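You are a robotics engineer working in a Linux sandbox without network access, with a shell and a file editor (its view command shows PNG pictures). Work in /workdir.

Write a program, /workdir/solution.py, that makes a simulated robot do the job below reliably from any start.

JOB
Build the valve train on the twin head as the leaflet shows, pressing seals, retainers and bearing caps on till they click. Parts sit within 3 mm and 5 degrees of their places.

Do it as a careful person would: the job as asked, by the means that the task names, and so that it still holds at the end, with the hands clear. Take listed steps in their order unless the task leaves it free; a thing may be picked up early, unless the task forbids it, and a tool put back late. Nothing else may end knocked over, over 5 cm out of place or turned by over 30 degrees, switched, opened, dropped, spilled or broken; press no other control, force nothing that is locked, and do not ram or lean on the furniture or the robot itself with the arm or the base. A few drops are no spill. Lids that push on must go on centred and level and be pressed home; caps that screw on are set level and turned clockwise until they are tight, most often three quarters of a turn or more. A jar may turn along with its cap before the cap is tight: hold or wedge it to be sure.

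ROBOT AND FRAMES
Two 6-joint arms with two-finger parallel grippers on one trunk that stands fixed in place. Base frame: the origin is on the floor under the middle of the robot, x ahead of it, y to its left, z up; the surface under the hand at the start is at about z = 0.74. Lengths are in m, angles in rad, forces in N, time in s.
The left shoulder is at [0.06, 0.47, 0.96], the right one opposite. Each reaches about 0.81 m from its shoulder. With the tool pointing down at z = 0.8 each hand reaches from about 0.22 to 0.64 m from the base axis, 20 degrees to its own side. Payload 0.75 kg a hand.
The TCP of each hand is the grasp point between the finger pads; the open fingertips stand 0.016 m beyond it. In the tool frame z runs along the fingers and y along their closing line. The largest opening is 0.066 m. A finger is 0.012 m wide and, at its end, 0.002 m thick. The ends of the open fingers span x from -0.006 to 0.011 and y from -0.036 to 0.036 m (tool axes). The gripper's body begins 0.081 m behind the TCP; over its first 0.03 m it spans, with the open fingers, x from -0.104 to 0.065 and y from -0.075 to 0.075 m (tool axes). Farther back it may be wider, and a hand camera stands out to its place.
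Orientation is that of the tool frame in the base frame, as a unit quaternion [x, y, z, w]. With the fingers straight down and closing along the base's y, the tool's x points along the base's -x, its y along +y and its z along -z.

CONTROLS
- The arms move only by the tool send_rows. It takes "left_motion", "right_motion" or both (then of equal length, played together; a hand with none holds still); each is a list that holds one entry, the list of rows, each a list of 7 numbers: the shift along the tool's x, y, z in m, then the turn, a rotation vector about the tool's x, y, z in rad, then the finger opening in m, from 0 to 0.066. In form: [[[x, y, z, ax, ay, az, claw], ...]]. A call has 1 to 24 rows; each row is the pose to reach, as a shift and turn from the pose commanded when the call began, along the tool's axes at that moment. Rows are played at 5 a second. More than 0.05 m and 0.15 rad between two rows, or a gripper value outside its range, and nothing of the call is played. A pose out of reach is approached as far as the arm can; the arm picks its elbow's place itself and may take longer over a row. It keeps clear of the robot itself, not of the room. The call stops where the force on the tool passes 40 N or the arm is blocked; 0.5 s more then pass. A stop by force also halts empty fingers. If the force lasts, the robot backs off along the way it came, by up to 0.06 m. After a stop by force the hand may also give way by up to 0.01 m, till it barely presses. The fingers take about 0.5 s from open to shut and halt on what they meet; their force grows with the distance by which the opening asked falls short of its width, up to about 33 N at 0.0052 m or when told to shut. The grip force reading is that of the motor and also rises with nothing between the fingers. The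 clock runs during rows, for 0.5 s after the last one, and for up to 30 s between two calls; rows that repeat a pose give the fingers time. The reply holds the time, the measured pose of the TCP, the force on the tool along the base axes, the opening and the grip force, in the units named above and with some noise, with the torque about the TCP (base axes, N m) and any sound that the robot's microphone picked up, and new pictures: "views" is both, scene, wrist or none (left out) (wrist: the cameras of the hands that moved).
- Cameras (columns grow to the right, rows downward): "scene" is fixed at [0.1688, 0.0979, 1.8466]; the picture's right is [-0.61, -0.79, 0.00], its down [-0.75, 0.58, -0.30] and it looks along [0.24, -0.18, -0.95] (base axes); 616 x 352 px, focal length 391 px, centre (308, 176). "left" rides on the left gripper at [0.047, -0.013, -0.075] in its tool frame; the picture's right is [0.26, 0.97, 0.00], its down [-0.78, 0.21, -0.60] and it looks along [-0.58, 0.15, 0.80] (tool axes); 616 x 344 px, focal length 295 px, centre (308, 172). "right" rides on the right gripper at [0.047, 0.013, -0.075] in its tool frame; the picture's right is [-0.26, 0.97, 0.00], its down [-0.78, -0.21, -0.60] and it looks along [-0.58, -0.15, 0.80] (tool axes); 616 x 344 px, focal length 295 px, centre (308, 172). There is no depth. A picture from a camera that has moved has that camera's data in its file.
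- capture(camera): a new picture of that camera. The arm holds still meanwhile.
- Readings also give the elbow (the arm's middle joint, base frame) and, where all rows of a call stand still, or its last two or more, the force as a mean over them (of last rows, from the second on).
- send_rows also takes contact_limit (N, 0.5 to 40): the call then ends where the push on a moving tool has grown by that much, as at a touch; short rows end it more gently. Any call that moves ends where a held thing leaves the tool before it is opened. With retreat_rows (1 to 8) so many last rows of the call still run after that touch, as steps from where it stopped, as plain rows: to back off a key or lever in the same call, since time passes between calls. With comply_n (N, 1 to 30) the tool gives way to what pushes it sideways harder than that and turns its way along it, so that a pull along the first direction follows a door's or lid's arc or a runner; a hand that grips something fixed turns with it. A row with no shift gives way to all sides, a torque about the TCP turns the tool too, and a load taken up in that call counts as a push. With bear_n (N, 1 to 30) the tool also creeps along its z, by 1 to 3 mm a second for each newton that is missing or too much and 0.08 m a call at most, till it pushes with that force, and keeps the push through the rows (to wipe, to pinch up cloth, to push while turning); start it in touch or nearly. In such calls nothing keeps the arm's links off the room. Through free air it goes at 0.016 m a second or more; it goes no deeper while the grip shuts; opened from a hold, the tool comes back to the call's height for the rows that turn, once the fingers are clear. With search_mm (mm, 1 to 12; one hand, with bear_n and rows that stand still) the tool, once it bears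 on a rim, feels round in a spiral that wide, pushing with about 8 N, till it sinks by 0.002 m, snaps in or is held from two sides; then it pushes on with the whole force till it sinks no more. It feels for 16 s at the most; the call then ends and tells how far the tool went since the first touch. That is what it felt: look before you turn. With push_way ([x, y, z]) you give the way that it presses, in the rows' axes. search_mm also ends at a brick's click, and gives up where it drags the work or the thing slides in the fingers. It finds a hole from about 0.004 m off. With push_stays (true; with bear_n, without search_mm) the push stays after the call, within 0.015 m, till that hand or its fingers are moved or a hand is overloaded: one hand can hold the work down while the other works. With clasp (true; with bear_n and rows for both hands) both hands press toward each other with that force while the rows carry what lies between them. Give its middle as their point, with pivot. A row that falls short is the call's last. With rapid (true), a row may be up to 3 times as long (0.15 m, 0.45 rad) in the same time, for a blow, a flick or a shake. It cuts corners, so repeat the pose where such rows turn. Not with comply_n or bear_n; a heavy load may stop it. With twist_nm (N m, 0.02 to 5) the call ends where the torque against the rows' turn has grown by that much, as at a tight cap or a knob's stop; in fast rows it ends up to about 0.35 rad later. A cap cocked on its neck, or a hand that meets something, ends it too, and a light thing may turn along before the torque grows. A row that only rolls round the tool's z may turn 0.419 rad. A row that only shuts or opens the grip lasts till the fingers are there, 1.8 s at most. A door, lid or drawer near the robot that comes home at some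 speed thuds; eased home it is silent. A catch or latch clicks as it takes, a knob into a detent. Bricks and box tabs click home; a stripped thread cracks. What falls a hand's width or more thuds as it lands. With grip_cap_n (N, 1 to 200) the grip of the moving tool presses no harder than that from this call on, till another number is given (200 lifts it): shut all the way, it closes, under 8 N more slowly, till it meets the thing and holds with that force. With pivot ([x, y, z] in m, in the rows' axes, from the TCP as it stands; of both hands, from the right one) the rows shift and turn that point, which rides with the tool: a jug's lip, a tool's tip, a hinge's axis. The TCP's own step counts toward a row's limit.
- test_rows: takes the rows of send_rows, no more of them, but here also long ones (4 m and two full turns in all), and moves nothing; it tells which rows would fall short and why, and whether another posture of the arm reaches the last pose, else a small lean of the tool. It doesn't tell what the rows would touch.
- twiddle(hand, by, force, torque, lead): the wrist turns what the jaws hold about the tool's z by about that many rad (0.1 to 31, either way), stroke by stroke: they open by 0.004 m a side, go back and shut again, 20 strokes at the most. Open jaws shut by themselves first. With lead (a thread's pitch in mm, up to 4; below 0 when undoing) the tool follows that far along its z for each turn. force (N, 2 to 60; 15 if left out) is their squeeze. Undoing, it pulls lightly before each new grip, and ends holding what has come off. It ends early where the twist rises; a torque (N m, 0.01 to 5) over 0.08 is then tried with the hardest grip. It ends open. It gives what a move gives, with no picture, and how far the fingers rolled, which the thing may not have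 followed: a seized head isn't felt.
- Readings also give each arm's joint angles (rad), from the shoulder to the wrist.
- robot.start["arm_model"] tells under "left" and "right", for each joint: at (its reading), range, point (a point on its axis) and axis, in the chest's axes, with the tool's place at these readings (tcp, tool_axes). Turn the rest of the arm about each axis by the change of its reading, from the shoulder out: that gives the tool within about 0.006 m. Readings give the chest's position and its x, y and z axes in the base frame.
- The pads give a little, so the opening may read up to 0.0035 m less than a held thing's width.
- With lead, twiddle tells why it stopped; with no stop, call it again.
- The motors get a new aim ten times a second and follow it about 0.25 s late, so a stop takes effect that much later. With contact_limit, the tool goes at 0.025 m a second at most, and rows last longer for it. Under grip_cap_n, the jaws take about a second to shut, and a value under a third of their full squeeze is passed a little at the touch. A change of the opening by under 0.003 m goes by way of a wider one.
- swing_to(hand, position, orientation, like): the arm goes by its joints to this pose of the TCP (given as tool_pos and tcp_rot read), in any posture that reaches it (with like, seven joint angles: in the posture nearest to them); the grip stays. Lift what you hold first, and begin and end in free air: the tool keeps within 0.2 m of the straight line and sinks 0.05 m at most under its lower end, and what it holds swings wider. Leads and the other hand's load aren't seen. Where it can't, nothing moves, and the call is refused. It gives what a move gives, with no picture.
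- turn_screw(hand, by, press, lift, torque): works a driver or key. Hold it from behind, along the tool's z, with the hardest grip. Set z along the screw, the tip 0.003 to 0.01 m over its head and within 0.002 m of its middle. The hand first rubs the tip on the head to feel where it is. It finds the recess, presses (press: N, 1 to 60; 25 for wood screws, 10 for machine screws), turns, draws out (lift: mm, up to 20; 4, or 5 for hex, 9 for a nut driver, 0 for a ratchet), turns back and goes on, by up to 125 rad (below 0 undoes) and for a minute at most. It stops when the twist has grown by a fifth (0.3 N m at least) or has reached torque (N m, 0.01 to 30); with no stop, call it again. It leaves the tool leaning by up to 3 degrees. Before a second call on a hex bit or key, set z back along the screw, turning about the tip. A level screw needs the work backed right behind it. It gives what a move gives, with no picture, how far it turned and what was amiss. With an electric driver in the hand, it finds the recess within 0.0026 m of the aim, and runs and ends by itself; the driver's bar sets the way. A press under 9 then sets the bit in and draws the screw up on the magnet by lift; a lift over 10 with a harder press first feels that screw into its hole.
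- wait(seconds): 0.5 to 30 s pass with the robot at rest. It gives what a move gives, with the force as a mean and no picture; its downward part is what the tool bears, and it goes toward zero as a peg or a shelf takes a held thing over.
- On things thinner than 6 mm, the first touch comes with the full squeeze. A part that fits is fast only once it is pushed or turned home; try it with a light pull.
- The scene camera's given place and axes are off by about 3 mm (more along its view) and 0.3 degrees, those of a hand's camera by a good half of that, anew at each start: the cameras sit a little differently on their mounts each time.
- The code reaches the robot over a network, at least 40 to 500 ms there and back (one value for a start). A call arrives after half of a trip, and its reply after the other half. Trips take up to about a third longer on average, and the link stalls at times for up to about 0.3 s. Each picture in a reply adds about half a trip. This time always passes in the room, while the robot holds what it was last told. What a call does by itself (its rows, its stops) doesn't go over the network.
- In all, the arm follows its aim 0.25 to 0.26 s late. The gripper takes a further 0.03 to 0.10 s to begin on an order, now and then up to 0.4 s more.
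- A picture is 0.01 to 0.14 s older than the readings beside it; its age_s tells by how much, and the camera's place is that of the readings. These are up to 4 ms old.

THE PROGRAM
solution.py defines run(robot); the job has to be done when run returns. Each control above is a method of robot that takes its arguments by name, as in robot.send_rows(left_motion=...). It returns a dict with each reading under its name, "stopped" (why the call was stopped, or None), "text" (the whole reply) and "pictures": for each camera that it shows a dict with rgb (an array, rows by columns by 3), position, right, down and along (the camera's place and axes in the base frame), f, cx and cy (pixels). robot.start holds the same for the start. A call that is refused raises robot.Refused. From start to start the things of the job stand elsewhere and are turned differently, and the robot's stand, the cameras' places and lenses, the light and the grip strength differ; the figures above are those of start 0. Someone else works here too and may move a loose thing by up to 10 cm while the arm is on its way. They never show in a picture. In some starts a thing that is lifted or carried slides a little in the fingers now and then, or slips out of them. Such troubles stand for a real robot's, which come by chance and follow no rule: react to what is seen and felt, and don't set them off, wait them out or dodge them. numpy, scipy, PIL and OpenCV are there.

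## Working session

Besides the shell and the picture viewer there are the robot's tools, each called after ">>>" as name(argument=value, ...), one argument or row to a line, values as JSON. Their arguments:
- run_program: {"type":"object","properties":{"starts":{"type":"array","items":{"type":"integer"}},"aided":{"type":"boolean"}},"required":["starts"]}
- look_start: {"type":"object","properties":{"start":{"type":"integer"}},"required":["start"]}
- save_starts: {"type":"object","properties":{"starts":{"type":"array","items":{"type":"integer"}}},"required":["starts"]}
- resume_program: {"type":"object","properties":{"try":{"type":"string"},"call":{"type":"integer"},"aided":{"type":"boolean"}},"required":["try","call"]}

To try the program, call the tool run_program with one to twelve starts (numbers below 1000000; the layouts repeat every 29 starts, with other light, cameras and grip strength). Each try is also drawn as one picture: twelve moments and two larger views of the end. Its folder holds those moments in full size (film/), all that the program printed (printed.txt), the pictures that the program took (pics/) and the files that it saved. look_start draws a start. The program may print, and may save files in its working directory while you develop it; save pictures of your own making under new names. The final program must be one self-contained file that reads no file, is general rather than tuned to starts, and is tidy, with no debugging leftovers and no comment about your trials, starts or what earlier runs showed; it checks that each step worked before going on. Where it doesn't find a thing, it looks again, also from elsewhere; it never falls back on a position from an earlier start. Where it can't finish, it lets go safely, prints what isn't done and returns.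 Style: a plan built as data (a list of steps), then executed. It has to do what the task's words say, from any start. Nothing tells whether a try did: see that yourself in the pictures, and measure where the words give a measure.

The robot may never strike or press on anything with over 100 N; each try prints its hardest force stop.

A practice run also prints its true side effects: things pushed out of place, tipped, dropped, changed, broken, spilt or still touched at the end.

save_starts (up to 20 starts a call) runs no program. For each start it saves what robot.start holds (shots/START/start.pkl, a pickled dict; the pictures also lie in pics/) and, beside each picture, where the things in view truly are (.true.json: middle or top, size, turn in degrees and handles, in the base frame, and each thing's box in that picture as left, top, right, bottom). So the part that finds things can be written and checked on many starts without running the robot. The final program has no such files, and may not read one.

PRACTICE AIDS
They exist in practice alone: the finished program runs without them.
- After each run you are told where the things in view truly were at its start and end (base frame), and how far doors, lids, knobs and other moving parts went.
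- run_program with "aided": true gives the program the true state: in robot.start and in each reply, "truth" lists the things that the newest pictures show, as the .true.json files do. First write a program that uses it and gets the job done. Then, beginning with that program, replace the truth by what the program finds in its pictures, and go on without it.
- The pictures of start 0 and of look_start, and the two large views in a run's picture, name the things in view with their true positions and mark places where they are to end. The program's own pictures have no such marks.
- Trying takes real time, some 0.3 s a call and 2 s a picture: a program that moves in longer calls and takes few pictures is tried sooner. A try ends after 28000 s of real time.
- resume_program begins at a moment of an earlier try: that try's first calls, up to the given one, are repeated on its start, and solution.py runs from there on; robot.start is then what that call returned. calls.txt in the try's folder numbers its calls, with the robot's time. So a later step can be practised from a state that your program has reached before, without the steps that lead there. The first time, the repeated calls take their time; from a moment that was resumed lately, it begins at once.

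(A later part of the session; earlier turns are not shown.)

```bash
cd /workdir; cat src/c_things.py src/d_arm.py
```

```text
# ---------------------------------------------------------------- the things of the job (sizes in mm)

TABLE = 0.74
STEMS = (-63, -21, 21, 63)
STEM_TIP = 106.5
DOWEL_TOP = 90.7
HOUSING_FOOT = 81.5
HOUSING_TOP = HOUSING_FOOT + 21
TOWER_TOP = 42.2
AXLE = HOUSING_FOOT + TOWER_TOP


def head_shape():
    """Its x points to the sprocket's end, and z up from the table."""
    shape = Shape(2.5)
    shape.box(-134.7, 134.7, -59.6, 59.6, 0.2, 12, "tb")
    shape.box(-112.9, 112.9, -41.9, 41.9, 12, 58.2, "tu")
    shape.box(-110, 110, -39.25, 39.25, 12, 62, "t")
    shape.rectangle(59.7, 110.2, -56.8, -47.1, 12)
    for end in (1, -1):
        shape.box(end * 86.4, end * 109.4, -25.3, 25.3, 62, 81.4, "tu")
        shape.rod((end * 98, 0, 81.4), (end * 98, 0, DOWEL_TOP - 2), 3.7, "sa")
        shape.ring((end * 98, 0, DOWEL_TOP), 2.5)
        for side in (1, -1):
            shape.ring((end * 126, side * 51, 12.2), 5.5)
    shape.spacing = 1.5
    for x in STEMS:
        shape.rod((x, 0, 73.5), (x, 0, STEM_TIP), 2.65, "sb")
        shape.rod((x, 0, 63.3), (x, 0, 73.5), 4.5, "sab")
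        shape.rod((x, 0, 62), (x, 0, 63.3), 9, "b")
    return shape


def seal_shape():
    shape = Shape(0.8)
    shape.rod((0, 0, 0.2), (0, 0, 9), 7, "sa")
    shape.rod((0, 0, 9.5), (0, 0, 13), 6.4, "sab")
    shape.ring((0, 0, 13), 3)
    shape.ring((0, 0, 0), 4.9)
    return shape


def spring_shape():
    shape = Shape(1.5)
    shape.rod((0, 0, 0.4), (0, 0, 35.6), 11.8, "sab")
    return shape


def retainer_shape():
    shape = Shape(1.0)
    shape.rod((0, 0, 3.5), (0, 0, 11), 12, "sab")
    shape.rod((0, 0, 0), (0, 0, 3.5), 8, "")
    shape.ring((0, 0, 11), 5.2)
    return shape


def tappet_shape():
    shape = Shape(1.2)
    shape.rod((0, 0, 0.6), (0, 0, 23), 15, "sa")
    shape.rod((0, 0, 23), (0, 0, 24), 14.3, "b")
    return shape


def housing_shape():
    shape = Shape(2.0)
    shape.box(-110.5, 110.5, -25.4, 25.4, 0, 21, "tbu")
    for x in STEMS:
        shape.ring((x, 0, 21), 15.75)
    for end in (1, -1):
        shape.box(end * 88.5, end * 107.5, -25.4, 25.4, 21, 32)
        for side in (1, -1):
            shape.box(end * 88.5, end * 107.5, side * 10.1, side * 25.4, 21, TOWER_TOP, "t")
            shape.rod((end * 98.2, side * 18, TOWER_TOP), (end * 98.2, side * 18, 48.5), 2.5, "sb")
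            for x in (88.5, 107.5):
                shape.line((end * x, side * 25.4, 21), (end * x, side * 25.4, TOWER_TOP))
    return shape


def camshaft_shape():
    """Its x runs along the shaft to the sprocket, from midway between the journals."""
    shape = Shape(1.5)

    def piece(x0, x1, radius, edges):
        shape.rod((x0, 0, 0), (x1, 0, 0), radius, edges)

    breaks = [-83.8] + [x + side * 6 for x in STEMS for side in (-1, 1)] + [83.8]
    for x0, x1 in zip(breaks[::2], breaks[1::2]):
        piece(x0, x1, 7.6, "sab")
    for x in STEMS:
        piece(x - 6, x + 6, 12, "")
    for end in (1, -1):
        piece(end * 84, end * 86, 12.2, "a")
        piece(end * 86, end * 108.2, 9.8, "sb")
    piece(108.2, 115, 7.6, "s")
    piece(115, 120.5, 20, "sab")
    return shape


def cap_shape():
    """Its x runs along the camshaft."""
    shape = Shape(1.2)
    shape.box(-8.55, 8.55, -24.65, 24.65, 16.7, 18, "t")
    shape.box(-9.9, 9.9, -25, 25, 0, 16.7)
    for side in (1, -1):
        shape.ring((0, side * 18, 18), 3.5)
        shape.ring((side * 9.9, 0, -1), 10.1, (EY, EZ), (20, 160))
        shape.line((-9.9, side * 25, 0.3), (9.9, side * 25, 0.3))
        for end in (1, -1):
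            shape.line((end * 9.9, side * 10, 0.3), (end * 9.9, side * 25, 0.3))
            shape.line((end * 9.9, side * 25, 0), (end * 9.9, side * 25, 16.7))
    return shape


def rest_shape():
    shape = Shape()
    shape.box(-110, 110, -22, 22, 0, 6, "t")
    for end in (1, -1):
        shape.box(end * 91, end * 105, -19, 19, 6, 19)
        for side in (1, -1):
            shape.box(end * 91, end * 105, side * 11, side * 19, 6, 31)
    return shape


def board_shape():
    shape = Shape(3.0)
    shape.box(-125, 125, -135, 135, 0, 6, "t")
    return shape


def seal_skin():
    """Where a seal is green, and where it is not."""
    green, other = Shape(), Shape()
    green.rod((0, 0, 9.2), (0, 0, 13), 6.4)
    green.rod((0, 0, 0.2), (0, 0, 1), 4.4)
    other.rod((0, 0, 0.3), (0, 0, 9.1), 7)
    other.rod((0, 0, 12), (0, 0, 13.1), 2.8)
    return green, other


def camshaft_skin():
    """Where the camshaft is black, and where it is not."""
    dark, other = Shape(), Shape()
    dark.rod((-110, 0, 0), (115, 0, 0), 7.6)
    dark.rod((115, 0, 0), (120.5, 0, 0), 20)
    for x0, x1, radius in [(x - 6, x + 6, 12) for x in STEMS] + [(-108, -84, 10), (84, 108, 10)]:
        other.rod((x0, 0, 0), (x1, 0, 0), radius)
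    return dark, other


class Looks:
    """How a thing shows: its shape, its colour and where it has it, and the height (mm) of its clearest outline."""

    def __init__(self, shape, colour, edges, rim, skin=None, symmetry=0):
        self.shape, self.colour, self.edges, self.rim = shape, colour, edges, rim * MM
        self.skin = skin or (shape, Shape())
        self.round = not symmetry
        self.spins = np.arange(symmetry or 24) * 2 * math.pi / (symmetry or 24)
        low, high = shape.bounds
        self.middle, self.size = (low + high) / 2, high - low
        self.large = self.size.max() > 0.1


class Kind(Looks):
    """A kind of part: how it looks, where the fingertips take it, and its seats on the head.

    On the way down to a seat its foot passes the heights entry (below which it may touch something) and gate
    (below which the fit is close); the fingertips must stay above the height floor.
    """

    def __init__(self, name, looks, widths, tips, seats, entry, gate, floor, click=False):
        super().__init__(*looks)
        self.name, self.widths, self.click = name, widths, click
        self.tips = np.array(tips) * MM
        self.seats = [Pose(np.array(seat) * MM) for seat in seats]
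        self.entry, self.gate, self.floor = (np.array([entry, gate, floor]) - seats[0][2]) * MM

    def width(self, azimuth):
        """How wide it is for fingers that lean toward this azimuth of its own frame."""
        return MM * (self.widths if self.round else self.widths[round(azimuth / DEG) % 360])


def on_stems(z):
    return [(x, 0, z) for x in STEMS]


HEAD = head_shape()
BOARD = Looks(board_shape(), white, plain, 6, None, 2)
REST = Looks(rest_shape(), grey, plain, 6, None, 2)
SEAL = Kind("stem seal", (seal_shape(), rubber, rubber_edges, 12, seal_skin()), 14, (0, 0, 2.5),
            on_stems(65), entry=STEM_TIP, gate=STEM_TIP, floor=63.5, click=True)
SPRING = Kind("valve spring", (spring_shape(), coil, coil_edges, 18), 23.6, (0, 0, 21),
              on_stems(62), entry=STEM_TIP, gate=78, floor=63.5)
RETAINER = Kind("spring retainer", (retainer_shape(), black, lightened, 11), 24, (0, 0, 4.3),
                on_stems(95), entry=STEM_TIP, gate=STEM_TIP, floor=97.5, click=True)
HOUSING = Kind("cam housing", (housing_shape(), grey, plain, 21, None, 2), {0: 52, 180: 52}, (0, 0, 5),
               [(0, 0, HOUSING_FOOT)], entry=STEM_TIP, gate=DOWEL_TOP, floor=63.5)
TAPPET = Kind("tappet", (tappet_shape(), grey, plain, 24), 30, (0, 0, 14.5),
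              on_stems(86), entry=STEM_TIP, gate=HOUSING_TOP, floor=HOUSING_TOP + 1)
CAMSHAFT = Kind("camshaft", (camshaft_shape(), black, lightened, 0, camshaft_skin(), 1), {0: 16, 180: 16}, (5, 0, -4.5),
                [(0, 0, AXLE)], entry=AXLE + 14, gate=AXLE + 12, floor=111)
CAP = Kind("bearing cap", (cap_shape(), grey, plain, 18, None, 2), {0: 52, 90: 20, 180: 52, 270: 20}, (0, 0, 5),
           [(end * 98.2, 0, AXLE) for end in (1, -1)], entry=AXLE + 8, gate=AXLE + 6.3, floor=AXLE, click=True)


class Part:
    """A loose part, where it was last seen."""

    def __init__(self, kind, pose, score=1.0):
        self.kind, self.pose, self.score = kind, pose, score

    @property
    def middle(self):
        return self.pose(self.kind.middle)

    @property
    def lean(self):
        return angle_between(self.pose.r[:, 2], EZ)

    def like(self, other):
        """Of the poses that the part's symmetry makes the same, the one nearest to the other."""
        kind, pose = self.kind, self.pose
        if kind is SPRING and pose.r[:, 2] @ other.r[:, 2] < 0:
            pose = pose @ END_FOR_END
        if kind.round:
            return Pose(pose.p, turn_between(other.r[:, 2], pose.r[:, 2]) @ other.r)
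        return max((pose @ level(0, 0, 0, spin) for spin in kind.spins), key=lambda p: p.r[:, 0] @ other.r[:, 0])


END_FOR_END = Pose(2 * SPRING.middle, about_y(math.pi))


# ---------------------------------------------------------------- the arms

UPPER_ARM, ELBOW_OFFSET, FOREARM, WRIST = 0.3058, 0.1956, 0.3002, 0.1997
SHOULDERS = {"left": np.array([0.06, 0.47, 0.96]), "right": np.array([0.06, -0.47, 0.96])}
DOWN = np.diag([-1.0, 1, -1])
LOWEST = np.array([-2.9, -1.7, 0.55, -2.3, 0.22, -2.95])
HIGHEST = np.array([2.9, 1.205, 3.0, 2.3, 2.12, 2.95])
# The least turn of each joint that is worth taking up its friction for.
TAKE_UP = np.array([1, 2.5, 2.5, 2, 2, 2]) * 1e-3
# How far off the readings may be: joint zeros, bending under weight, the shoulder's place, the camera's aim.
ERROR_SPREAD = np.r_[np.array([1.5, 0.6, 0.8, 3, 2.5, 2.5, 0.5, 0.5, 0.5]) * DEG, [1.0 * MM] * 3, [0.15 * DEG] * 3]


def forward(hand, q):
    """The tool's pose for the angles of waist, shoulder, elbow, forearm roll, wrist and tool roll."""
    waist = about_z(q[0])
    forearm = waist @ about_y(q[1] + q[2])
    tool = forearm @ about_z(q[3]) @ about_y(q[4]) @ about_z(q[5])
    elbow = SHOULDERS[hand] + UPPER_ARM * (waist @ about_y(q[1] + ELBOW_OFFSET))[:, 2]
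    return Pose(elbow + FOREARM * forearm[:, 2] + WRIST * tool[:, 2], tool)


def inverse(hand, pose):
    x, y, z = pose.p - WRIST * pose.r[:, 2] - SHOULDERS[hand]
    waist, out = math.atan2(y, x), math.hypot(x, y)
    bend = math.acos(max(-1, min(1, (out ** 2 + z ** 2 - UPPER_ARM ** 2 - FOREARM ** 2) / (2 * UPPER_ARM * FOREARM))))
    upper = math.atan2(out, z) - math.atan2(FOREARM * math.sin(bend), UPPER_ARM + FOREARM * math.cos(bend))
    m = (about_z(waist) @ about_y(upper + bend)).T @ pose.r
    return np.array([waist, upper - ELBOW_OFFSET, bend + ELBOW_OFFSET, math.atan2(m[1, 2], m[0, 2]),
                     math.acos(max(-1, min(1, m[2, 2]))), math.atan2(m[2, 1], -m[2, 0])])


def joint_errors(q, errors):
    upper, fore = math.sin(q[1] + ELBOW_OFFSET), math.sin(q[1] + q[2])
    loads = np.array([0, (upper + fore) / 2 - 0.8, fore - 0.9, 0, math.sin(q[1] + q[2] + q[4] * math.cos(q[3])), 0])
    return errors[:6] + loads * errors[[6, 6, 7, 7, 8, 8]]


def true_pose(hand, q, errors):
    pose = forward(hand, q + joint_errors(q, errors))
    return Pose(pose.p + errors[9:12], pose.r @ turn(errors[12:]))


def dead_band(q):
    """How far below and above a joint's angle its aim may lie without moving it, by weight and friction."""
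    out = UPPER_ARM * math.sin(q[1] + ELBOW_OFFSET) + FOREARM * math.sin(q[1] + q[2])
    middle = np.array([0, 7.5 - 60 * out, -7, 0, -2, 0]) * 1e-3
    half = np.array([3.2, 31 * max(out, 0.1), 5, 3, 4, 3]) * 1e-3
    return np.array([middle - half, middle + half])


def jacobian(hand, q, point):
    """The shift of a point of the tool, and the tool's turn, for a turn of each joint."""
    here = forward(hand, q) @ Pose(point)
    return np.array([(forward(hand, q + step) @ Pose(point)).step_from(here) for step in np.eye(6) * 1e-4]).T / 1e-4


def leaning(azimuth, tilt):
    """The tool's turn when it points down and its tips lean out toward the azimuth."""
    return about_z(azimuth) @ about_y(-tilt) @ DOWN


class Arm:
    """One arm: what it reads, what it was last told, and how its readings err."""

    def __init__(self, robot, hand):
        self.robot, self.hand = robot, hand
        self.errors = np.zeros(len(ERROR_SPREAD))
        self.mount = find_mount(robot.start, hand)
        self.mat = MAT_COLOUR
        self.claw = OPEN
        self.sounds = set()
        self.read(robot.start)
        self.aim, self.adrift = self.q, True

    def read(self, reply):
        self.reply = reply
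        self.q = inverse(self.hand, tool_pose(reply, self.hand))
        self.gap, self.force = reply[self.hand + "_finger_gap"], np.array(reply[self.hand + "_wrist_force"])
        self.sounds |= set(re.findall("[a-z]+", " ".join(re.findall("heard:.*", reply["text"]))))

    @property
    def pose(self):
        return self.pose_at(self.q)

    def pose_at(self, q):
        return true_pose(self.hand, q, self.errors)

    def joints_for(self, pose):
        q = inverse(self.hand, Pose(pose.p - self.errors[9:12], pose.r @ turn(-self.errors[12:])))
        return q - joint_errors(q - self.errors[:6], self.errors)

    def miss(self, goal, point):
        """How far a point of the tool is from where the goal has it."""
        return goal(point) - self.pose(point)

    def anchor(self):
        """In free air: gives the arm an aim that is known exactly, after the robot chose one of its own."""
        if self.adrift:
            aim = self.q + dead_band(self.q).mean(0)
            pose = forward(self.hand, aim)
            try:
                self.played(aim, self.robot.swing_to(
                    hand=self.hand, position=pose.p.tolist(), orientation=Rotation.from_matrix(pose.r).as_quat().tolist(),
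                    like=list(self.reply[self.hand + "_joint angles"])))
                self.adrift = bool(self.reply["stopped"])
            except self.robot.Refused:
                pass

    def aims_for(self, path, sticking=False):
        """The aims that lead the joints along the path. sticking: allows for more friction if there is more now."""
        aims, last, play = [], self.q, self.aim - self.q
        for q in path:
            low, high = dead_band(q)
            if sticking:
                low, high = np.minimum(low, play), np.maximum(high, play)
            play = np.clip(play + (high - low) * (q - last) / TAKE_UP, low, high)
            aims.append(q + play)
            last = q
        return aims

    def paced(self, aims):
        """The aims, with more of them between those that lie too far apart for one row."""
        done, ahead = [self.aim], list(aims)
        while ahead:
            step = forward(self.hand, ahead[0]).step_from(forward(self.hand, done[-1]))
            if norm(step[:3]) > 0.049 or norm(step[3:]) > 0.147:
                ahead.insert(0, (done[-1] + ahead[0]) / 2)
            else:
                done.append(ahead.pop(0))
        return done[1:] or done

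    def rows_for(self, aims):
        back = forward(self.hand, self.aim).inv
        steps = [back @ forward(self.hand, aim) for aim in aims]
        return [[[*step.p.tolist(), *turn_of(step.r).tolist(), float(self.claw)] for step in steps]]

    def played(self, aim, reply, own_way=False):
        """Books a call's outcome. Where the robot chose its own way, its aim is guessed from the readings."""
        self.read(reply)
        if reply["stopped"]:
            self.aim, self.adrift = self.q, True
        elif own_way or "out of reach" in reply["text"]:
            self.aim, self.adrift = self.q + dead_band(self.q)[1], True
        else:
            self.aim = aim

    def play(self, aims, rest=0, look=False, **options):
        """Plays aims, then rests so many rows. Returns why it stopped, if it did."""
        return play_together({self: aims}, rest, look, **options)

    def run(self, path, rest=0, look=False, **options):
        return self.play(self.aims_for(path), rest, look, **options)

    def look(self, anew=False):
        """The hand camera's picture: that of the last reply, if it has one."""
        if anew or self.hand not in (self.reply.get("pictures") or {}):
            self.play([], look=True)
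        view = View(self.reply["pictures"][self.hand])
        view.arm, view.q, view.pose = self, self.q, self.pose @ self.mount
        cover_fingers(view, self.mount, self.gap)
        view.balance(self.mat)
        self.mat = view.mat
        return view

    def grip(self, claw, **options):
        self.claw = min(max(claw, 0), OPEN)
        return self.play([], rest=1, **options)

    def straight(self, goal, step=0.025):
        """Joint angles along the straight way to the goal."""
        start = self.pose
        way = goal.step_from(start)
        count = math.ceil(max(norm(way[:3]) / step, norm(way[3:]) / 0.1, 0.1))
        return [self.joints_for(start.nudged(way * (i + 1) / count)) for i in range(count)]

    def sweep(self, start, end):
        """Joint angles evenly from start to end, as few as the rows allow."""
        places = [forward(self.hand, start + (end - start) * i / 6) for i in range(7)]
        steps = [b.step_from(a) for a, b in zip(places, places[1:])]
        count = math.ceil(6 * max(max(norm(s[:3]) / 0.042, norm(s[3:]) / 0.13, 0.01) for s in steps))
        return [start + (end - start) * (i + 1) / count for i in range(count)]

    def settle(self, goal, point, within):
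        """Corrects till a point of the tool is within so much of the goal along each axis. Returns what it misses by."""
        for _ in range(3):
            if (abs(self.miss(goal, point)) > within).any():
                self.play(self.aims_for([self.joints_for(goal)], sticking=True))
        return self.miss(goal, point)

    def nudge(self, goal, point, slack):
        """A small correction of a point of the tool, mostly by the joints that have little friction.

        slack: how far off each of the three shifts and three turns may stay.
        """
        miss = (goal @ Pose(point)).step_from(self.pose @ Pose(point))
        if norm(miss[:2]) > 3 * MM:
            return self.run([self.joints_for(goal)])
        ease = np.diag(1 / np.array([0.01, 0.0012, 0.0015, 0.006, 0.012, 0.015]))
        rows = np.vstack([jacobian(self.hand, self.q, point) / slack[:, None], ease])
        step = np.linalg.lstsq(rows, np.r_[miss / slack, np.zeros(6)], rcond=None)[0]
        return self.play(self.aims_for([self.q + step], sticking=True))

    def push(self, point, depth):
        """Aims so much deeper that a point of the tool presses harder straight down."""
        lever = -jacobian(self.hand, self.q, point)[2]
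        return self.play([self.aim + lever * depth / (lever @ lever)])

    def ease(self):
        """Takes back what the arm presses with, without moving it."""
        return self.play([self.q + dead_band(self.q).mean(0)])


def play_together(aims, rest=0, look=False, **options):
    """Plays each arm's aims in the same calls. Returns why they stopped, if they did."""
    aims = {arm: arm.paced(way) for arm, way in aims.items()}
    count = max(map(len, aims.values())) + rest
    aims = {arm: (way + way[-1:] * count)[:count] for arm, way in aims.items()}
    robot = next(iter(aims)).robot
    for first in range(0, count, 24):
        chunks = {arm: way[first:first + 24] for arm, way in aims.items()}
        rows = {arm.hand + "_motion": arm.rows_for(chunk) for arm, chunk in chunks.items()}
        reply = robot.send_rows(**rows, **options, **({"views": "wrist"} if look and first + 24 >= count else {}))
        for arm, chunk in chunks.items():
            arm.played(chunk[-1], reply, "bear_n" in options)
        if reply["stopped"]:
            return reply["stopped"]
    return None
```

```bash
cd /workdir; cat src/e_space.py src/f_head.py src/g_world.py
```

```text
# ---------------------------------------------------------------- room for the hand, and ways to grip

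PAD = np.array([3.5 * MM, 0, TIP - 4 * MM])


def finger_points():
    """Points on a finger's skin, y counted outward from its half of the opening."""
    points = []
    for back in (0, 3, 6, 10, 14, 19, 25, 32, 40, 50, 62, 74):
        far, near = -1.4 - 0.36 * back, 8.35 + 0.2 * back + min(max(back - 45, 0) * 0.6, 9)
        inner, outer = 0.1 * back, min(2 + 0.44 * back, 30)
        points += [(x, y, 16.3 - back) for x in np.linspace(far, near, 3 + back // 20) for y in (inner, outer)]
    return np.array(points)


FINGER = finger_points()
# The gripper's rail, its edges, the mount behind it and the wrist as balls: x, y, z and radius in the tool frame.
BODY = MM * np.array([(0, y, -96, 15) for y in range(-60, 61, 20)]
                     + [(x, y, -86, 5) for x in (-13, 13) for y in range(-70, 71, 14)]
                     + [(x, y, -100, 5) for x in (-13, 17) for y in (-70, 70)]
                     + [(-45, 0, -118, 20), (-86, 0, -116, 25), (0, 0, -135, 36), (0, 0, -185, 40)]
                     + [(x, y, -103 + 0.45 * (x + 82), 6) for x in (-97, -68) for y in (-15, 15)])
CAMERA = {"left": MM * np.array([(53, -14, -84, 12), (33, -12, -87, 6)]),
          "right": MM * np.array([(53, 14, -84, 12), (33, 12, -87, 6)])}
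NO_WAY = math.inf
UPRIGHT = 55 * DEG
HEADINGS = np.arange(16) * math.pi / 8


def both_fingers(gap):
    return np.vstack([on_finger(FINGER, side, gap) for side in (1, -1)]) * MM


def clearance(points, radii, bodies):
    """The least room between the bodies and each set of balls (sets, balls, 3)."""
    flat = points.reshape(-1, 3)
    room = np.full(len(flat), 0.06)
    radii = np.broadcast_to(radii, points.shape[:2]).ravel()
    for shape, pose in bodies:
        local, (low, high) = pose.inv(flat), shape.bounds
        near = np.maximum(low - local, local - high).max(1) < radii + 0.03
        if near.any():
            room[near] = np.minimum(room[near], shape.distance(local[near]) - radii[near])
    return room.reshape(points.shape[:2]).min(1)


def body_room(arm, tools, bodies):
    body = np.vstack([BODY, CAMERA[arm.hand]])
    balls = np.array([tool(body[:, :3]) for tool in tools])
    return np.minimum(clearance(balls, body[:, 3], bodies), (balls[..., 2] - body[:, 3]).min(1) - TABLE - 3 * MM)


def finger_room(tools, gap, bodies):
    fingers = both_fingers(gap)
    points = np.array([tool(fingers) for tool in tools])
    return np.minimum(clearance(points, 0, bodies), 3 * (points[..., 2].min(1) - TABLE) + 10 * MM)


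def crowding(room, least, ample):
    """A cost that is nothing with ample room and endless with less than the least."""
    return np.where(room < least, NO_WAY, 3 * np.clip((ample - room) / (ample - least), 0, 1) ** 2)


def strain(arm, tool):
    """How awkward a pose is for the arm."""
    q = arm.joints_for(tool)
    if (q < LOWEST).any() or (q > HIGHEST).any():
        return NO_WAY
    excess = np.array([(0.85 - q[2]) / 0.3, (0.6 - q[4]) / 0.3, (q[2] - 2.4) / 0.3, (q[4] - 1.85) / 0.25,
                       (abs(q[3]) - 1) / 0.8, (abs(q[5]) - 2.2) / 0.6])
    return (np.maximum(excess, 0) ** 2).sum() + 0.3 * abs(q[3]) + 0.15 * abs(q[5])


def reach_costs(arm, tools, gap, bodies, rise=0.05, cramped=False):
    """What it costs to have the tool at each pose, and to come down to it from so far above."""
    margin = -1 * MM if cramped else 1 * MM
    costs = np.array([strain(arm, tool) for tool in tools])
    usable = [i for i in np.flatnonzero(costs < NO_WAY) if strain(arm, tools[i].shifted(rise * EZ)) < NO_WAY]
    result = np.full(len(tools), NO_WAY)
    if usable:
        chosen = [tools[i] for i in usable]
        result[usable] = (costs[usable] + crowding(finger_room(chosen, gap, bodies), margin, 7 * MM)
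                          + crowding(body_room(arm, chosen, bodies), 2 * margin + 3 * MM, 20 * MM))
    return result


def lowest_tip(tool):
    """The lower of the fingertips' two corners, in the tool's frame."""
    return min(np.array([FAR_TIP, NEAR_TIP]) * MM, key=lambda corner: tool(corner)[2])


def over_table(tool, gap, floor=TABLE):
    """The tool's pose, raised as far as its fingertips need to clear the floor."""
    lowest = tool(lowest_tip(tool))[2] - abs(tool.r[2, 1]) * (gap / 2 + 2 * MM)
    return tool.shifted(max(floor + 1 * MM - lowest, 0) * EZ)


class Grip:
    """How a part is held: the fingers lean by tilt toward an azimuth of the part's frame.

    In a cramped place they open less, and may come at a slant to the side; the part lines up as they close.
    """

    def __init__(self, kind, azimuth, tilt, slant=0.0, cramped=False):
        self.azimuth, self.tilt, self.cramped = azimuth, wrap(tilt), cramped
        self.width = kind.width(azimuth)
        self.opening = min(self.width + (9 if cramped else 14) * MM, OPEN)
        self.parting = min(self.width + 6 * MM, OPEN)
        tool = Pose(r=leaning(azimuth, tilt)) @ Pose(-PAD)
        upright = abs(self.tilt) < UPRIGHT
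        self.tool = tool.shifted(kind.tips - tool(lowest_tip(tool))[2] * EZ if upright else kind.middle)
        slanted = self.tool.nudged(np.r_[0, 0, 0, about_z(azimuth) @ EX * slant], self.tool(PAD))
        self.approach = slanted.shifted(-abs(slant) * self.width / 4 * EZ * upright)

    def grasp(self, pose):
        """The tool's pose for taking a part that has this pose."""
        return over_table(pose @ self.approach, self.opening)


class Move:
    """One carry of a part by one arm, to a seat or (seat None) to a spot on the table."""

    def __init__(self, cost=NO_WAY, arm=None, part=None, grip=None, source=None, target=None, seat=None):
        self.cost, self.arm, self.part, self.grip = cost, arm, part, grip
        self.source, self.target, self.seat = source, target, seat


def by_cost(moves):
    return min(moves, key=lambda move: move.cost, default=Move())


def resting(kind, x, y, heading, lean=0.0, floor=TABLE):
    """The pose of a part with its middle over (x, y) that just touches the floor."""
    r = about_z(heading) @ about_y(lean)
    half = kind.size / 2
    return Pose(np.array([x, y, floor + abs(r[2, 2]) * half[2] + abs(r[2, 0]) * half[0]]) - r @ kind.middle, r)


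class Planner:
    """Chooses arms, grips and stops on the table for the world as it stands."""

    TILTS = np.array([-37, -25, -12, 4, 13, 22, 30, 37, 43, 48]) * DEG
    DETOUR = 9.0

    def __init__(self, arms, world):
        self.arms, self.world = arms, world
        self.known = {}

    def cheapest(self, arm, poses, grip, gap, bodies):
        """Of the poses of a part so gripped, the easiest for the arm. Shuns what has failed before."""
        if norm((poses[0].p - SHOULDERS[arm.hand])[:2]) > 0.80:
            return NO_WAY, None
        tools = [grip.grasp(pose) for pose in poses]
        costs = reach_costs(arm, tools, gap, bodies, cramped=grip.cramped)
        for failed in self.world.failed_grips:
            if norm(failed(PAD) - tools[0](PAD)) < 0.02:
                costs += [4 * math.exp(-(norm(tool.step_from(failed)[3:]) / (25 * DEG)) ** 2) for tool in tools]
        return costs.min(), poses[costs.argmin()]

    def grips(self, part, cramped):
        """The grips that suit the way a part lies, each with the poses of the part that it may start from."""
        kind = part.kind
        spins = np.arange(72) * 5 * DEG if cramped and kind.round else kind.spins
        spun = [part.pose @ level(0, 0, 0, spin) for spin in spins]
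        sides = (0,) if kind.round else [a * DEG for a in kind.widths if a < 180 or len(kind.spins) == 1]
        if part.lean < UPRIGHT:
            ways = [(side, tilt, spun) for side in sides for tilt in self.TILTS[not cramped:]]
        elif part.lean > 150 * DEG:
            ways = [(side, math.pi + tilt * DEG, spun) for side in sides for tilt in (-40, -32, 35, 45)]
        else:
            ways = []
            for pose, side in itertools.product([part.pose] + [part.pose @ END_FOR_END] * (kind is SPRING), (1, -1)):
                axis = pose.r[:, 2]
                lean = side * angle_between(axis, EZ)
                source = Pose(pose.p, about_z(math.atan2(side * axis[1], side * axis[0])) @ about_y(lean))
                ways += [(0, lean + tilt * DEG, [source]) for tilt in (-42, -35, -27, -12, 4, 18, 32, 40, 47)]
        slants = np.array([-20, -14, -7, 0, 7, 14, 20]) * DEG if cramped and not kind.large else [0]
        return [(Grip(kind, side, tilt, slant, cramped), poses) for side, tilt, poses in ways for slant in slants]

    def pickups(self, part, original=None, cramped=False):
        bodies = self.world.obstacles(without=original or part)
        moves, aloft = [], Pose((0, 0, 2))
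        for arm, (grip, poses) in itertools.product(self.arms, self.grips(part, cramped)):
            if body_room(arm, [aloft @ grip.tool], [(part.kind.shape, aloft)])[0] > 5 * MM:
                cost, source = self.cheapest(arm, poses, grip, grip.opening, bodies)
                if cost < NO_WAY:
                    moves.append(Move(cost + 4 * abs(grip.grasp(source).r[2, 1]), arm, part, grip, source))
        return moves

    def seating(self, pickup, seat):
        arm, grip, kind = pickup.arm, pickup.grip, pickup.part.kind
        if not 0 <= grip.tilt < UPRIGHT or grip.azimuth % math.pi:
            return Move()
        key = (arm, seat, grip.azimuth, grip.tilt)
            poses = [self.world.head @ seat @ level(0, 0, 0, spin) for spin in kind.spins]
            short = max(kind.floor + 2 * MM - kind.tips[2], 0) * EZ
            cost, pose = self.cheapest(arm, [pose.shifted(short) for pose in poses], grip, grip.parting,
                                       self.world.obstacles(without=pickup.part))
            self.known[key] = cost, pose and pose.shifted(-short)
        cost, target = self.known[key]
        cost += pickup.cost + (grip.tilt / (22 * DEG)) ** 2
        return Move(cost, arm, pickup.part, grip, pickup.source, target, seat)

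    def onward(self, part, original, seats):
        """What it would still cost to seat a part from where it is to be put down."""
        pickups = self.pickups(part, original)
        if part.lean < UPRIGHT:
            return by_cost(self.seating(pickup, seat) for pickup in pickups for seat in seats).cost
        return 20 + min((p.cost for p in pickups if abs(p.grip.tilt) < UPRIGHT), default=NO_WAY)

    @staticmethod
    def setdown(grip):
        """The lean at which a part so held can be let go, and the lean at which it then comes to rest."""
        rest = 0 if abs(grip.tilt) < 66 * DEG else math.copysign(math.pi / 2, grip.tilt)
        return grip.tilt - np.clip(grip.tilt - rest, -42 * DEG, 48 * DEG), rest

    def staging(self, part, seats):
        """The best carry to a free spot on the table from which the part is nearer to being seated."""
        kind, best = part.kind, Move()
        bodies = self.world.obstacles(without=part)
        pickups = self.pickups(part) or self.pickups(part, cramped=True)
        pickups = sorted(pickups, key=lambda move: move.cost + 2 * min(abs(move.grip.tilt), 1.4) ** 2)[:5]
        spots, onward = self.world.free_spots(part), {}
        for pickup, (x, y, headings) in itertools.product(pickups, spots):
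            lean, rest = self.setdown(pickup.grip)
            poses = [resting(kind, x, y, heading, lean) for heading in headings]
            tools = [over_table(pose @ pickup.grip.tool, 0) for pose in poses]
            costs = pickup.cost + reach_costs(pickup.arm, tools, pickup.grip.opening, bodies)
            costs += 20 * abs(lean - rest) + abs(pickup.grip.tilt - lean)
            for i in np.argsort(costs)[:1 if kind.round and not rest else 6]:
                if costs[i] + (20 if rest else 0) < best.cost:
                    key = (x, y, rest, headings[i] if rest or not kind.round else 0)
                    if key not in onward:
                        onward[key] = self.onward(Part(kind, resting(kind, x, y, key[3], rest)), part, seats) if seats else 0
                    if costs[i] + onward[key] < best.cost:
                        best = Move(costs[i] + onward[key], pickup.arm, part, pickup.grip, pickup.source, poses[i])
        return best

    def clearing(self, parts):
        """A carry that takes the nearest neighbour of one of the parts out of the way."""
        def gap(other):
            return min(other.kind.shape.distance(other.pose.inv(part.middle[None]))[0] for part in parts)

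        neighbours = sorted((other for other in self.world.parts if other not in parts and gap(other) < 0.1), key=gap)
        moves = (self.staging(other, []) for other in neighbours)
        return next((move for move in moves if move.cost < NO_WAY), Move())

    def rescue(self, kind):
        """A carry that fetches a part from where it would be walled in once the seats of this kind are filled."""
        world, later = self.world, World()
        later.head, later.fixtures = world.head, world.fixtures
        later.seated = world.seated + [(kind, seat) for seat in world.free_seats(kind)]
        for part in world.parts:
            if HEAD.distance(world.head.inv(part.middle[None]))[0] < 0.1 and not Planner(self.arms, later).pickups(part):
                seats = world.free_seats(part.kind)
                move = self.easiest([part], seats) if part.kind is kind else self.staging(part, seats)
                if move.cost < NO_WAY:
                    return move
        return Move()

    def easiest(self, parts, seats):
        """Shares the parts out over the seats, and returns the easiest carry that this calls for."""
        table = [[by_cost(self.seating(pickup, seat) for pickup in pickups) for seat in seats]
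                 for pickups in map(self.pickups, parts)]
        costs = np.array([[min(move.cost, self.DETOUR) - 3 * part.score for move in row] for part, row in zip(parts, table)])
        for i, j in sorted(zip(*linear_sum_assignment(costs)), key=lambda pair: costs[pair]):
            move = table[i][j]
            if move.cost >= self.DETOUR:
                staged = self.staging(parts[i], [seats[j]])
                move = staged if staged.cost + 3 < move.cost else move
            if move.cost < NO_WAY:
                return move
        return Move()

    def next_move(self, kind):
        parts, seats = self.world.loose(kind), self.world.free_seats(kind)
        for way in (lambda: self.rescue(kind), lambda: self.easiest(parts, seats), lambda: self.clearing(parts)):
            move = way()
            if move.cost < NO_WAY:
                return move
        return None


# ---------------------------------------------------------------- finding the head, and how the arms err

def blobs(mask, least, most):
    count, labels, stats, centres = cv2.connectedComponentsWithStats(mask.astype(np.uint8))
    return [(centres[i], stats[i, 4]) for i in range(1, count) if least <= stats[i, 4] <= most]


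def find_head(view):
    """Fits the head to a picture, starting from each pair of brass valve guides in it."""
    yellow = (view.painted(brass, 0) > 0.4) & (view.covered == 0)
    height, pitch = 70 * MM, (STEMS[1] - STEMS[0]) * MM
    guides = [view.at_height(centre, TABLE + height) for centre, _ in blobs(yellow, 3, 500)]
    guides = [guide for guide in guides if 0.25 < guide[0] < 0.68 and abs(guide[1]) < 0.45]
    best, tried = Fit(Pose()), []
    for a, b in itertools.permutations(guides, 2):
        stretch = norm(b - a) / pitch
        if abs(stretch - 1) > 0.18 or b[1] > a[1] - pitch / 2:
            continue
        for offset in (-pitch, 0, pitch):
            middle = (a + b) / 2 + unit(b - a) * offset
            if all(norm(middle - other) > 15 * MM for other in tried):
                tried.append(middle)
                middle = view.pose.p + (middle - view.pose.p) / stretch
                guess = Pose(middle - height * EZ, about_z(math.atan2(b[1] - a[1], b[0] - a[0])))
                fit = fit_edges([view], [(HEAD, Pose())], guess, spread(15, 4), (10, 7, 5, 3, 2))
                best = max(best, fit, key=lambda f: f.share)
    return best


class Sighting:
    """The head's pose in the tool's frame, as fitted at one posture."""

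    def __init__(self, view, fit):
        self.arm, self.q = view.arm, view.q
        self.head = (view.pose @ view.arm.mount.inv).inv @ fit.pose
        self.pivot = Pose((0, 0, 80 * MM))
        shift = np.eye(6)
        shift[:3, 3:] = -np.cross(np.eye(3), fit.pose.r @ self.pivot.p)
        doubt = 4 * shift @ np.linalg.inv(fit.weight + spread(30, 8)) @ shift.T + np.linalg.inv(spread(0.5, 0.2))
        self.scale = np.linalg.cholesky(np.linalg.inv(doubt)).T

    def miss(self, errors, head):
        seen = true_pose(self.arm.hand, self.q, errors) @ self.head
        return self.scale @ (seen @ self.pivot).step_from(head @ self.pivot)


def calibrate(arms, sightings):
    """Sets the arms' errors so that all sightings agree on one level head, and returns that head."""
    count = len(ERROR_SPREAD)

    def unpack(x):
        head = level(x[0] * MM, x[1] * MM, TABLE, x[2] * DEG)
        return head, {arm: x[3 + i * count:][:count] * ERROR_SPREAD for i, arm in enumerate(arms)}

    def misses(x):
        head, errors = unpack(x)
        return np.array([s.miss(errors[s.arm], head) for s in sightings])

    seen = [s.arm.pose_at(s.q) @ s.head for s in sightings]
    seen = np.array([(*head.p[:2] / MM, head.yaw / DEG) for head in seen])
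    x = np.concatenate([np.median(seen, 0)] + [arm.errors / ERROR_SPREAD for arm in arms])
    trust = np.full((len(sightings), 1), 0.3)
    for _ in range(5):
        x = least_squares(lambda x: np.r_[(trust * misses(x)).ravel(), x[3:]], x, method="lm", max_nfev=150).x
        trust = (1 + (misses(x) ** 2).sum(1, keepdims=True) / 25) ** -0.5
    head, errors = unpack(x)
    for arm in arms:
        arm.errors = errors[arm]
    return head


def labelled(head, views):
    """The head, turned round if the yellow label shows at its other end."""
    label = np.array([(x, y, 12) for x in range(63, 110, 5) for y in (-55, -52, -49)]) * MM

    def yellowness(pose):
        spots = [(view, view.project(pose(label))) for view in views if view.shows(pose(label)).all()]
        return max((view.sample(pixels, brass, 0).mean() for view, pixels in spots), default=0)

    return max([head, head @ level(0, 0, 0, math.pi)], key=yellowness)


# ---------------------------------------------------------------- what is known of the table

def leaflet_shape():
    shape = Shape()
    for z in range(0, 270, 45):
        shape.box(0.3 * z, 200, -420, 420, z, z + 45)
    return shape


def stand_shape():
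    shape = Shape()
    shape.box(-200, 176, -700, 700, 0, 100)
    return shape


# Room that the hands keep out of: where the leaflet stands, and the robot's own stand.
KEEP_OUT = [(leaflet_shape(), level(0.70, -0.2, TABLE)), (stand_shape(), level(0, 0, TABLE))]


class World:
    def __init__(self):
        self.head = None
        self.fixtures = []
        self.parts = []
        self.seated = []
        self.dropped = set()
        self.phantoms = []
        self.failed_grips = []

    def loose(self, kind):
        return [part for part in self.parts if part.kind is kind]

    def free_seats(self, kind):
        return [seat for seat in kind.seats if (kind, seat) not in self.seated]

    def seat_under(self, part):
        """The free seat in which a part lies, if it does."""
        for seat in self.free_seats(part.kind) if part.kind in self.dropped else ():
            off = part.like(self.head @ seat).step_from(self.head @ seat)
            if norm(off[:3]) < 4 * MM and norm(off[3:]) < 5 * DEG:
                return seat
        return None

    def book_seated(self, part, seat):
        self.parts.remove(part)
        self.seated.append((part.kind, seat))

    def assembly(self):
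        """The head and what has been seated on it, in the head's frame."""
        return [(HEAD, Pose())] + [(kind.shape, seat) for kind, seat in self.seated]

    def fixed(self):
        return self.fixtures + [(shape, self.head @ seat) for shape, seat in self.assembly()]

    def bodies(self, without=None):
        return self.fixed() + [(part.kind.shape, part.pose) for part in self.parts if part is not without]

    def obstacles(self, without=None):
        return KEEP_OUT + self.bodies(without)

    def floor(self, x, y):
        """The height on which something would come to lie at these places."""
        height = np.full(np.shape(x), TABLE)
        for shape, pose in self.fixed():
            c, s = pose.r[:2, 0]
            u, v = c * (x - pose.p[0]) + s * (y - pose.p[1]), c * (y - pose.p[1]) - s * (x - pose.p[0])
            for low, high in shape.boxes:
                inside = (u > low[0]) & (u < high[0]) & (v > low[1]) & (v < high[1])
                height = np.where(inside, np.maximum(height, pose.p[2] + high[2]), height)
        return height

    def free_spots(self, part):
        """Some spots spread over the mat where the part has room, each with the headings that fit."""
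        kind, bodies = part.kind, self.obstacles(without=part)
        grid = np.array([(x, y) for x in np.arange(0.25, 0.6, 0.015) for y in np.arange(-0.45, 0.46, 0.015)])
        along = np.linspace(-1, 1, 9) * max(kind.size[0] - kind.size[1], 0) / 2
        radius = max(kind.size[1], kind.size[2] * kind.round) / 2
        room = []
        for heading in HEADINGS[:8] if along.any() else HEADINGS[:1]:
            spine = grid[:, None] + along[:, None] * (math.cos(heading), math.sin(heading))
            points = np.concatenate([spine, np.full(spine.shape[:2] + (1,), TABLE + 3 * MM)], 2)
            room.append(np.minimum(clearance(points, radius, bodies), spine[..., 0].min(1) - radius - 0.21))
        room = np.resize(room, (len(HEADINGS), len(grid))).T
        worth = np.minimum(room.max(1), 0.03) - 0.02 * abs(grid[:, 1])
        worth[(room.max(1) < 12 * MM) | (np.linalg.norm(grid - part.middle[:2], axis=1) < 0.04 * (part.lean < 55 * DEG))] = -1
        spots = []
        while len(spots) < 9 and worth.max() > -1:
            i = worth.argmax()
            spots.append((*grid[i], HEADINGS[room[i] >= 12 * MM]))
            worth[np.linalg.norm(grid - grid[i], axis=1) < 0.09] = -1
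        return spots
```

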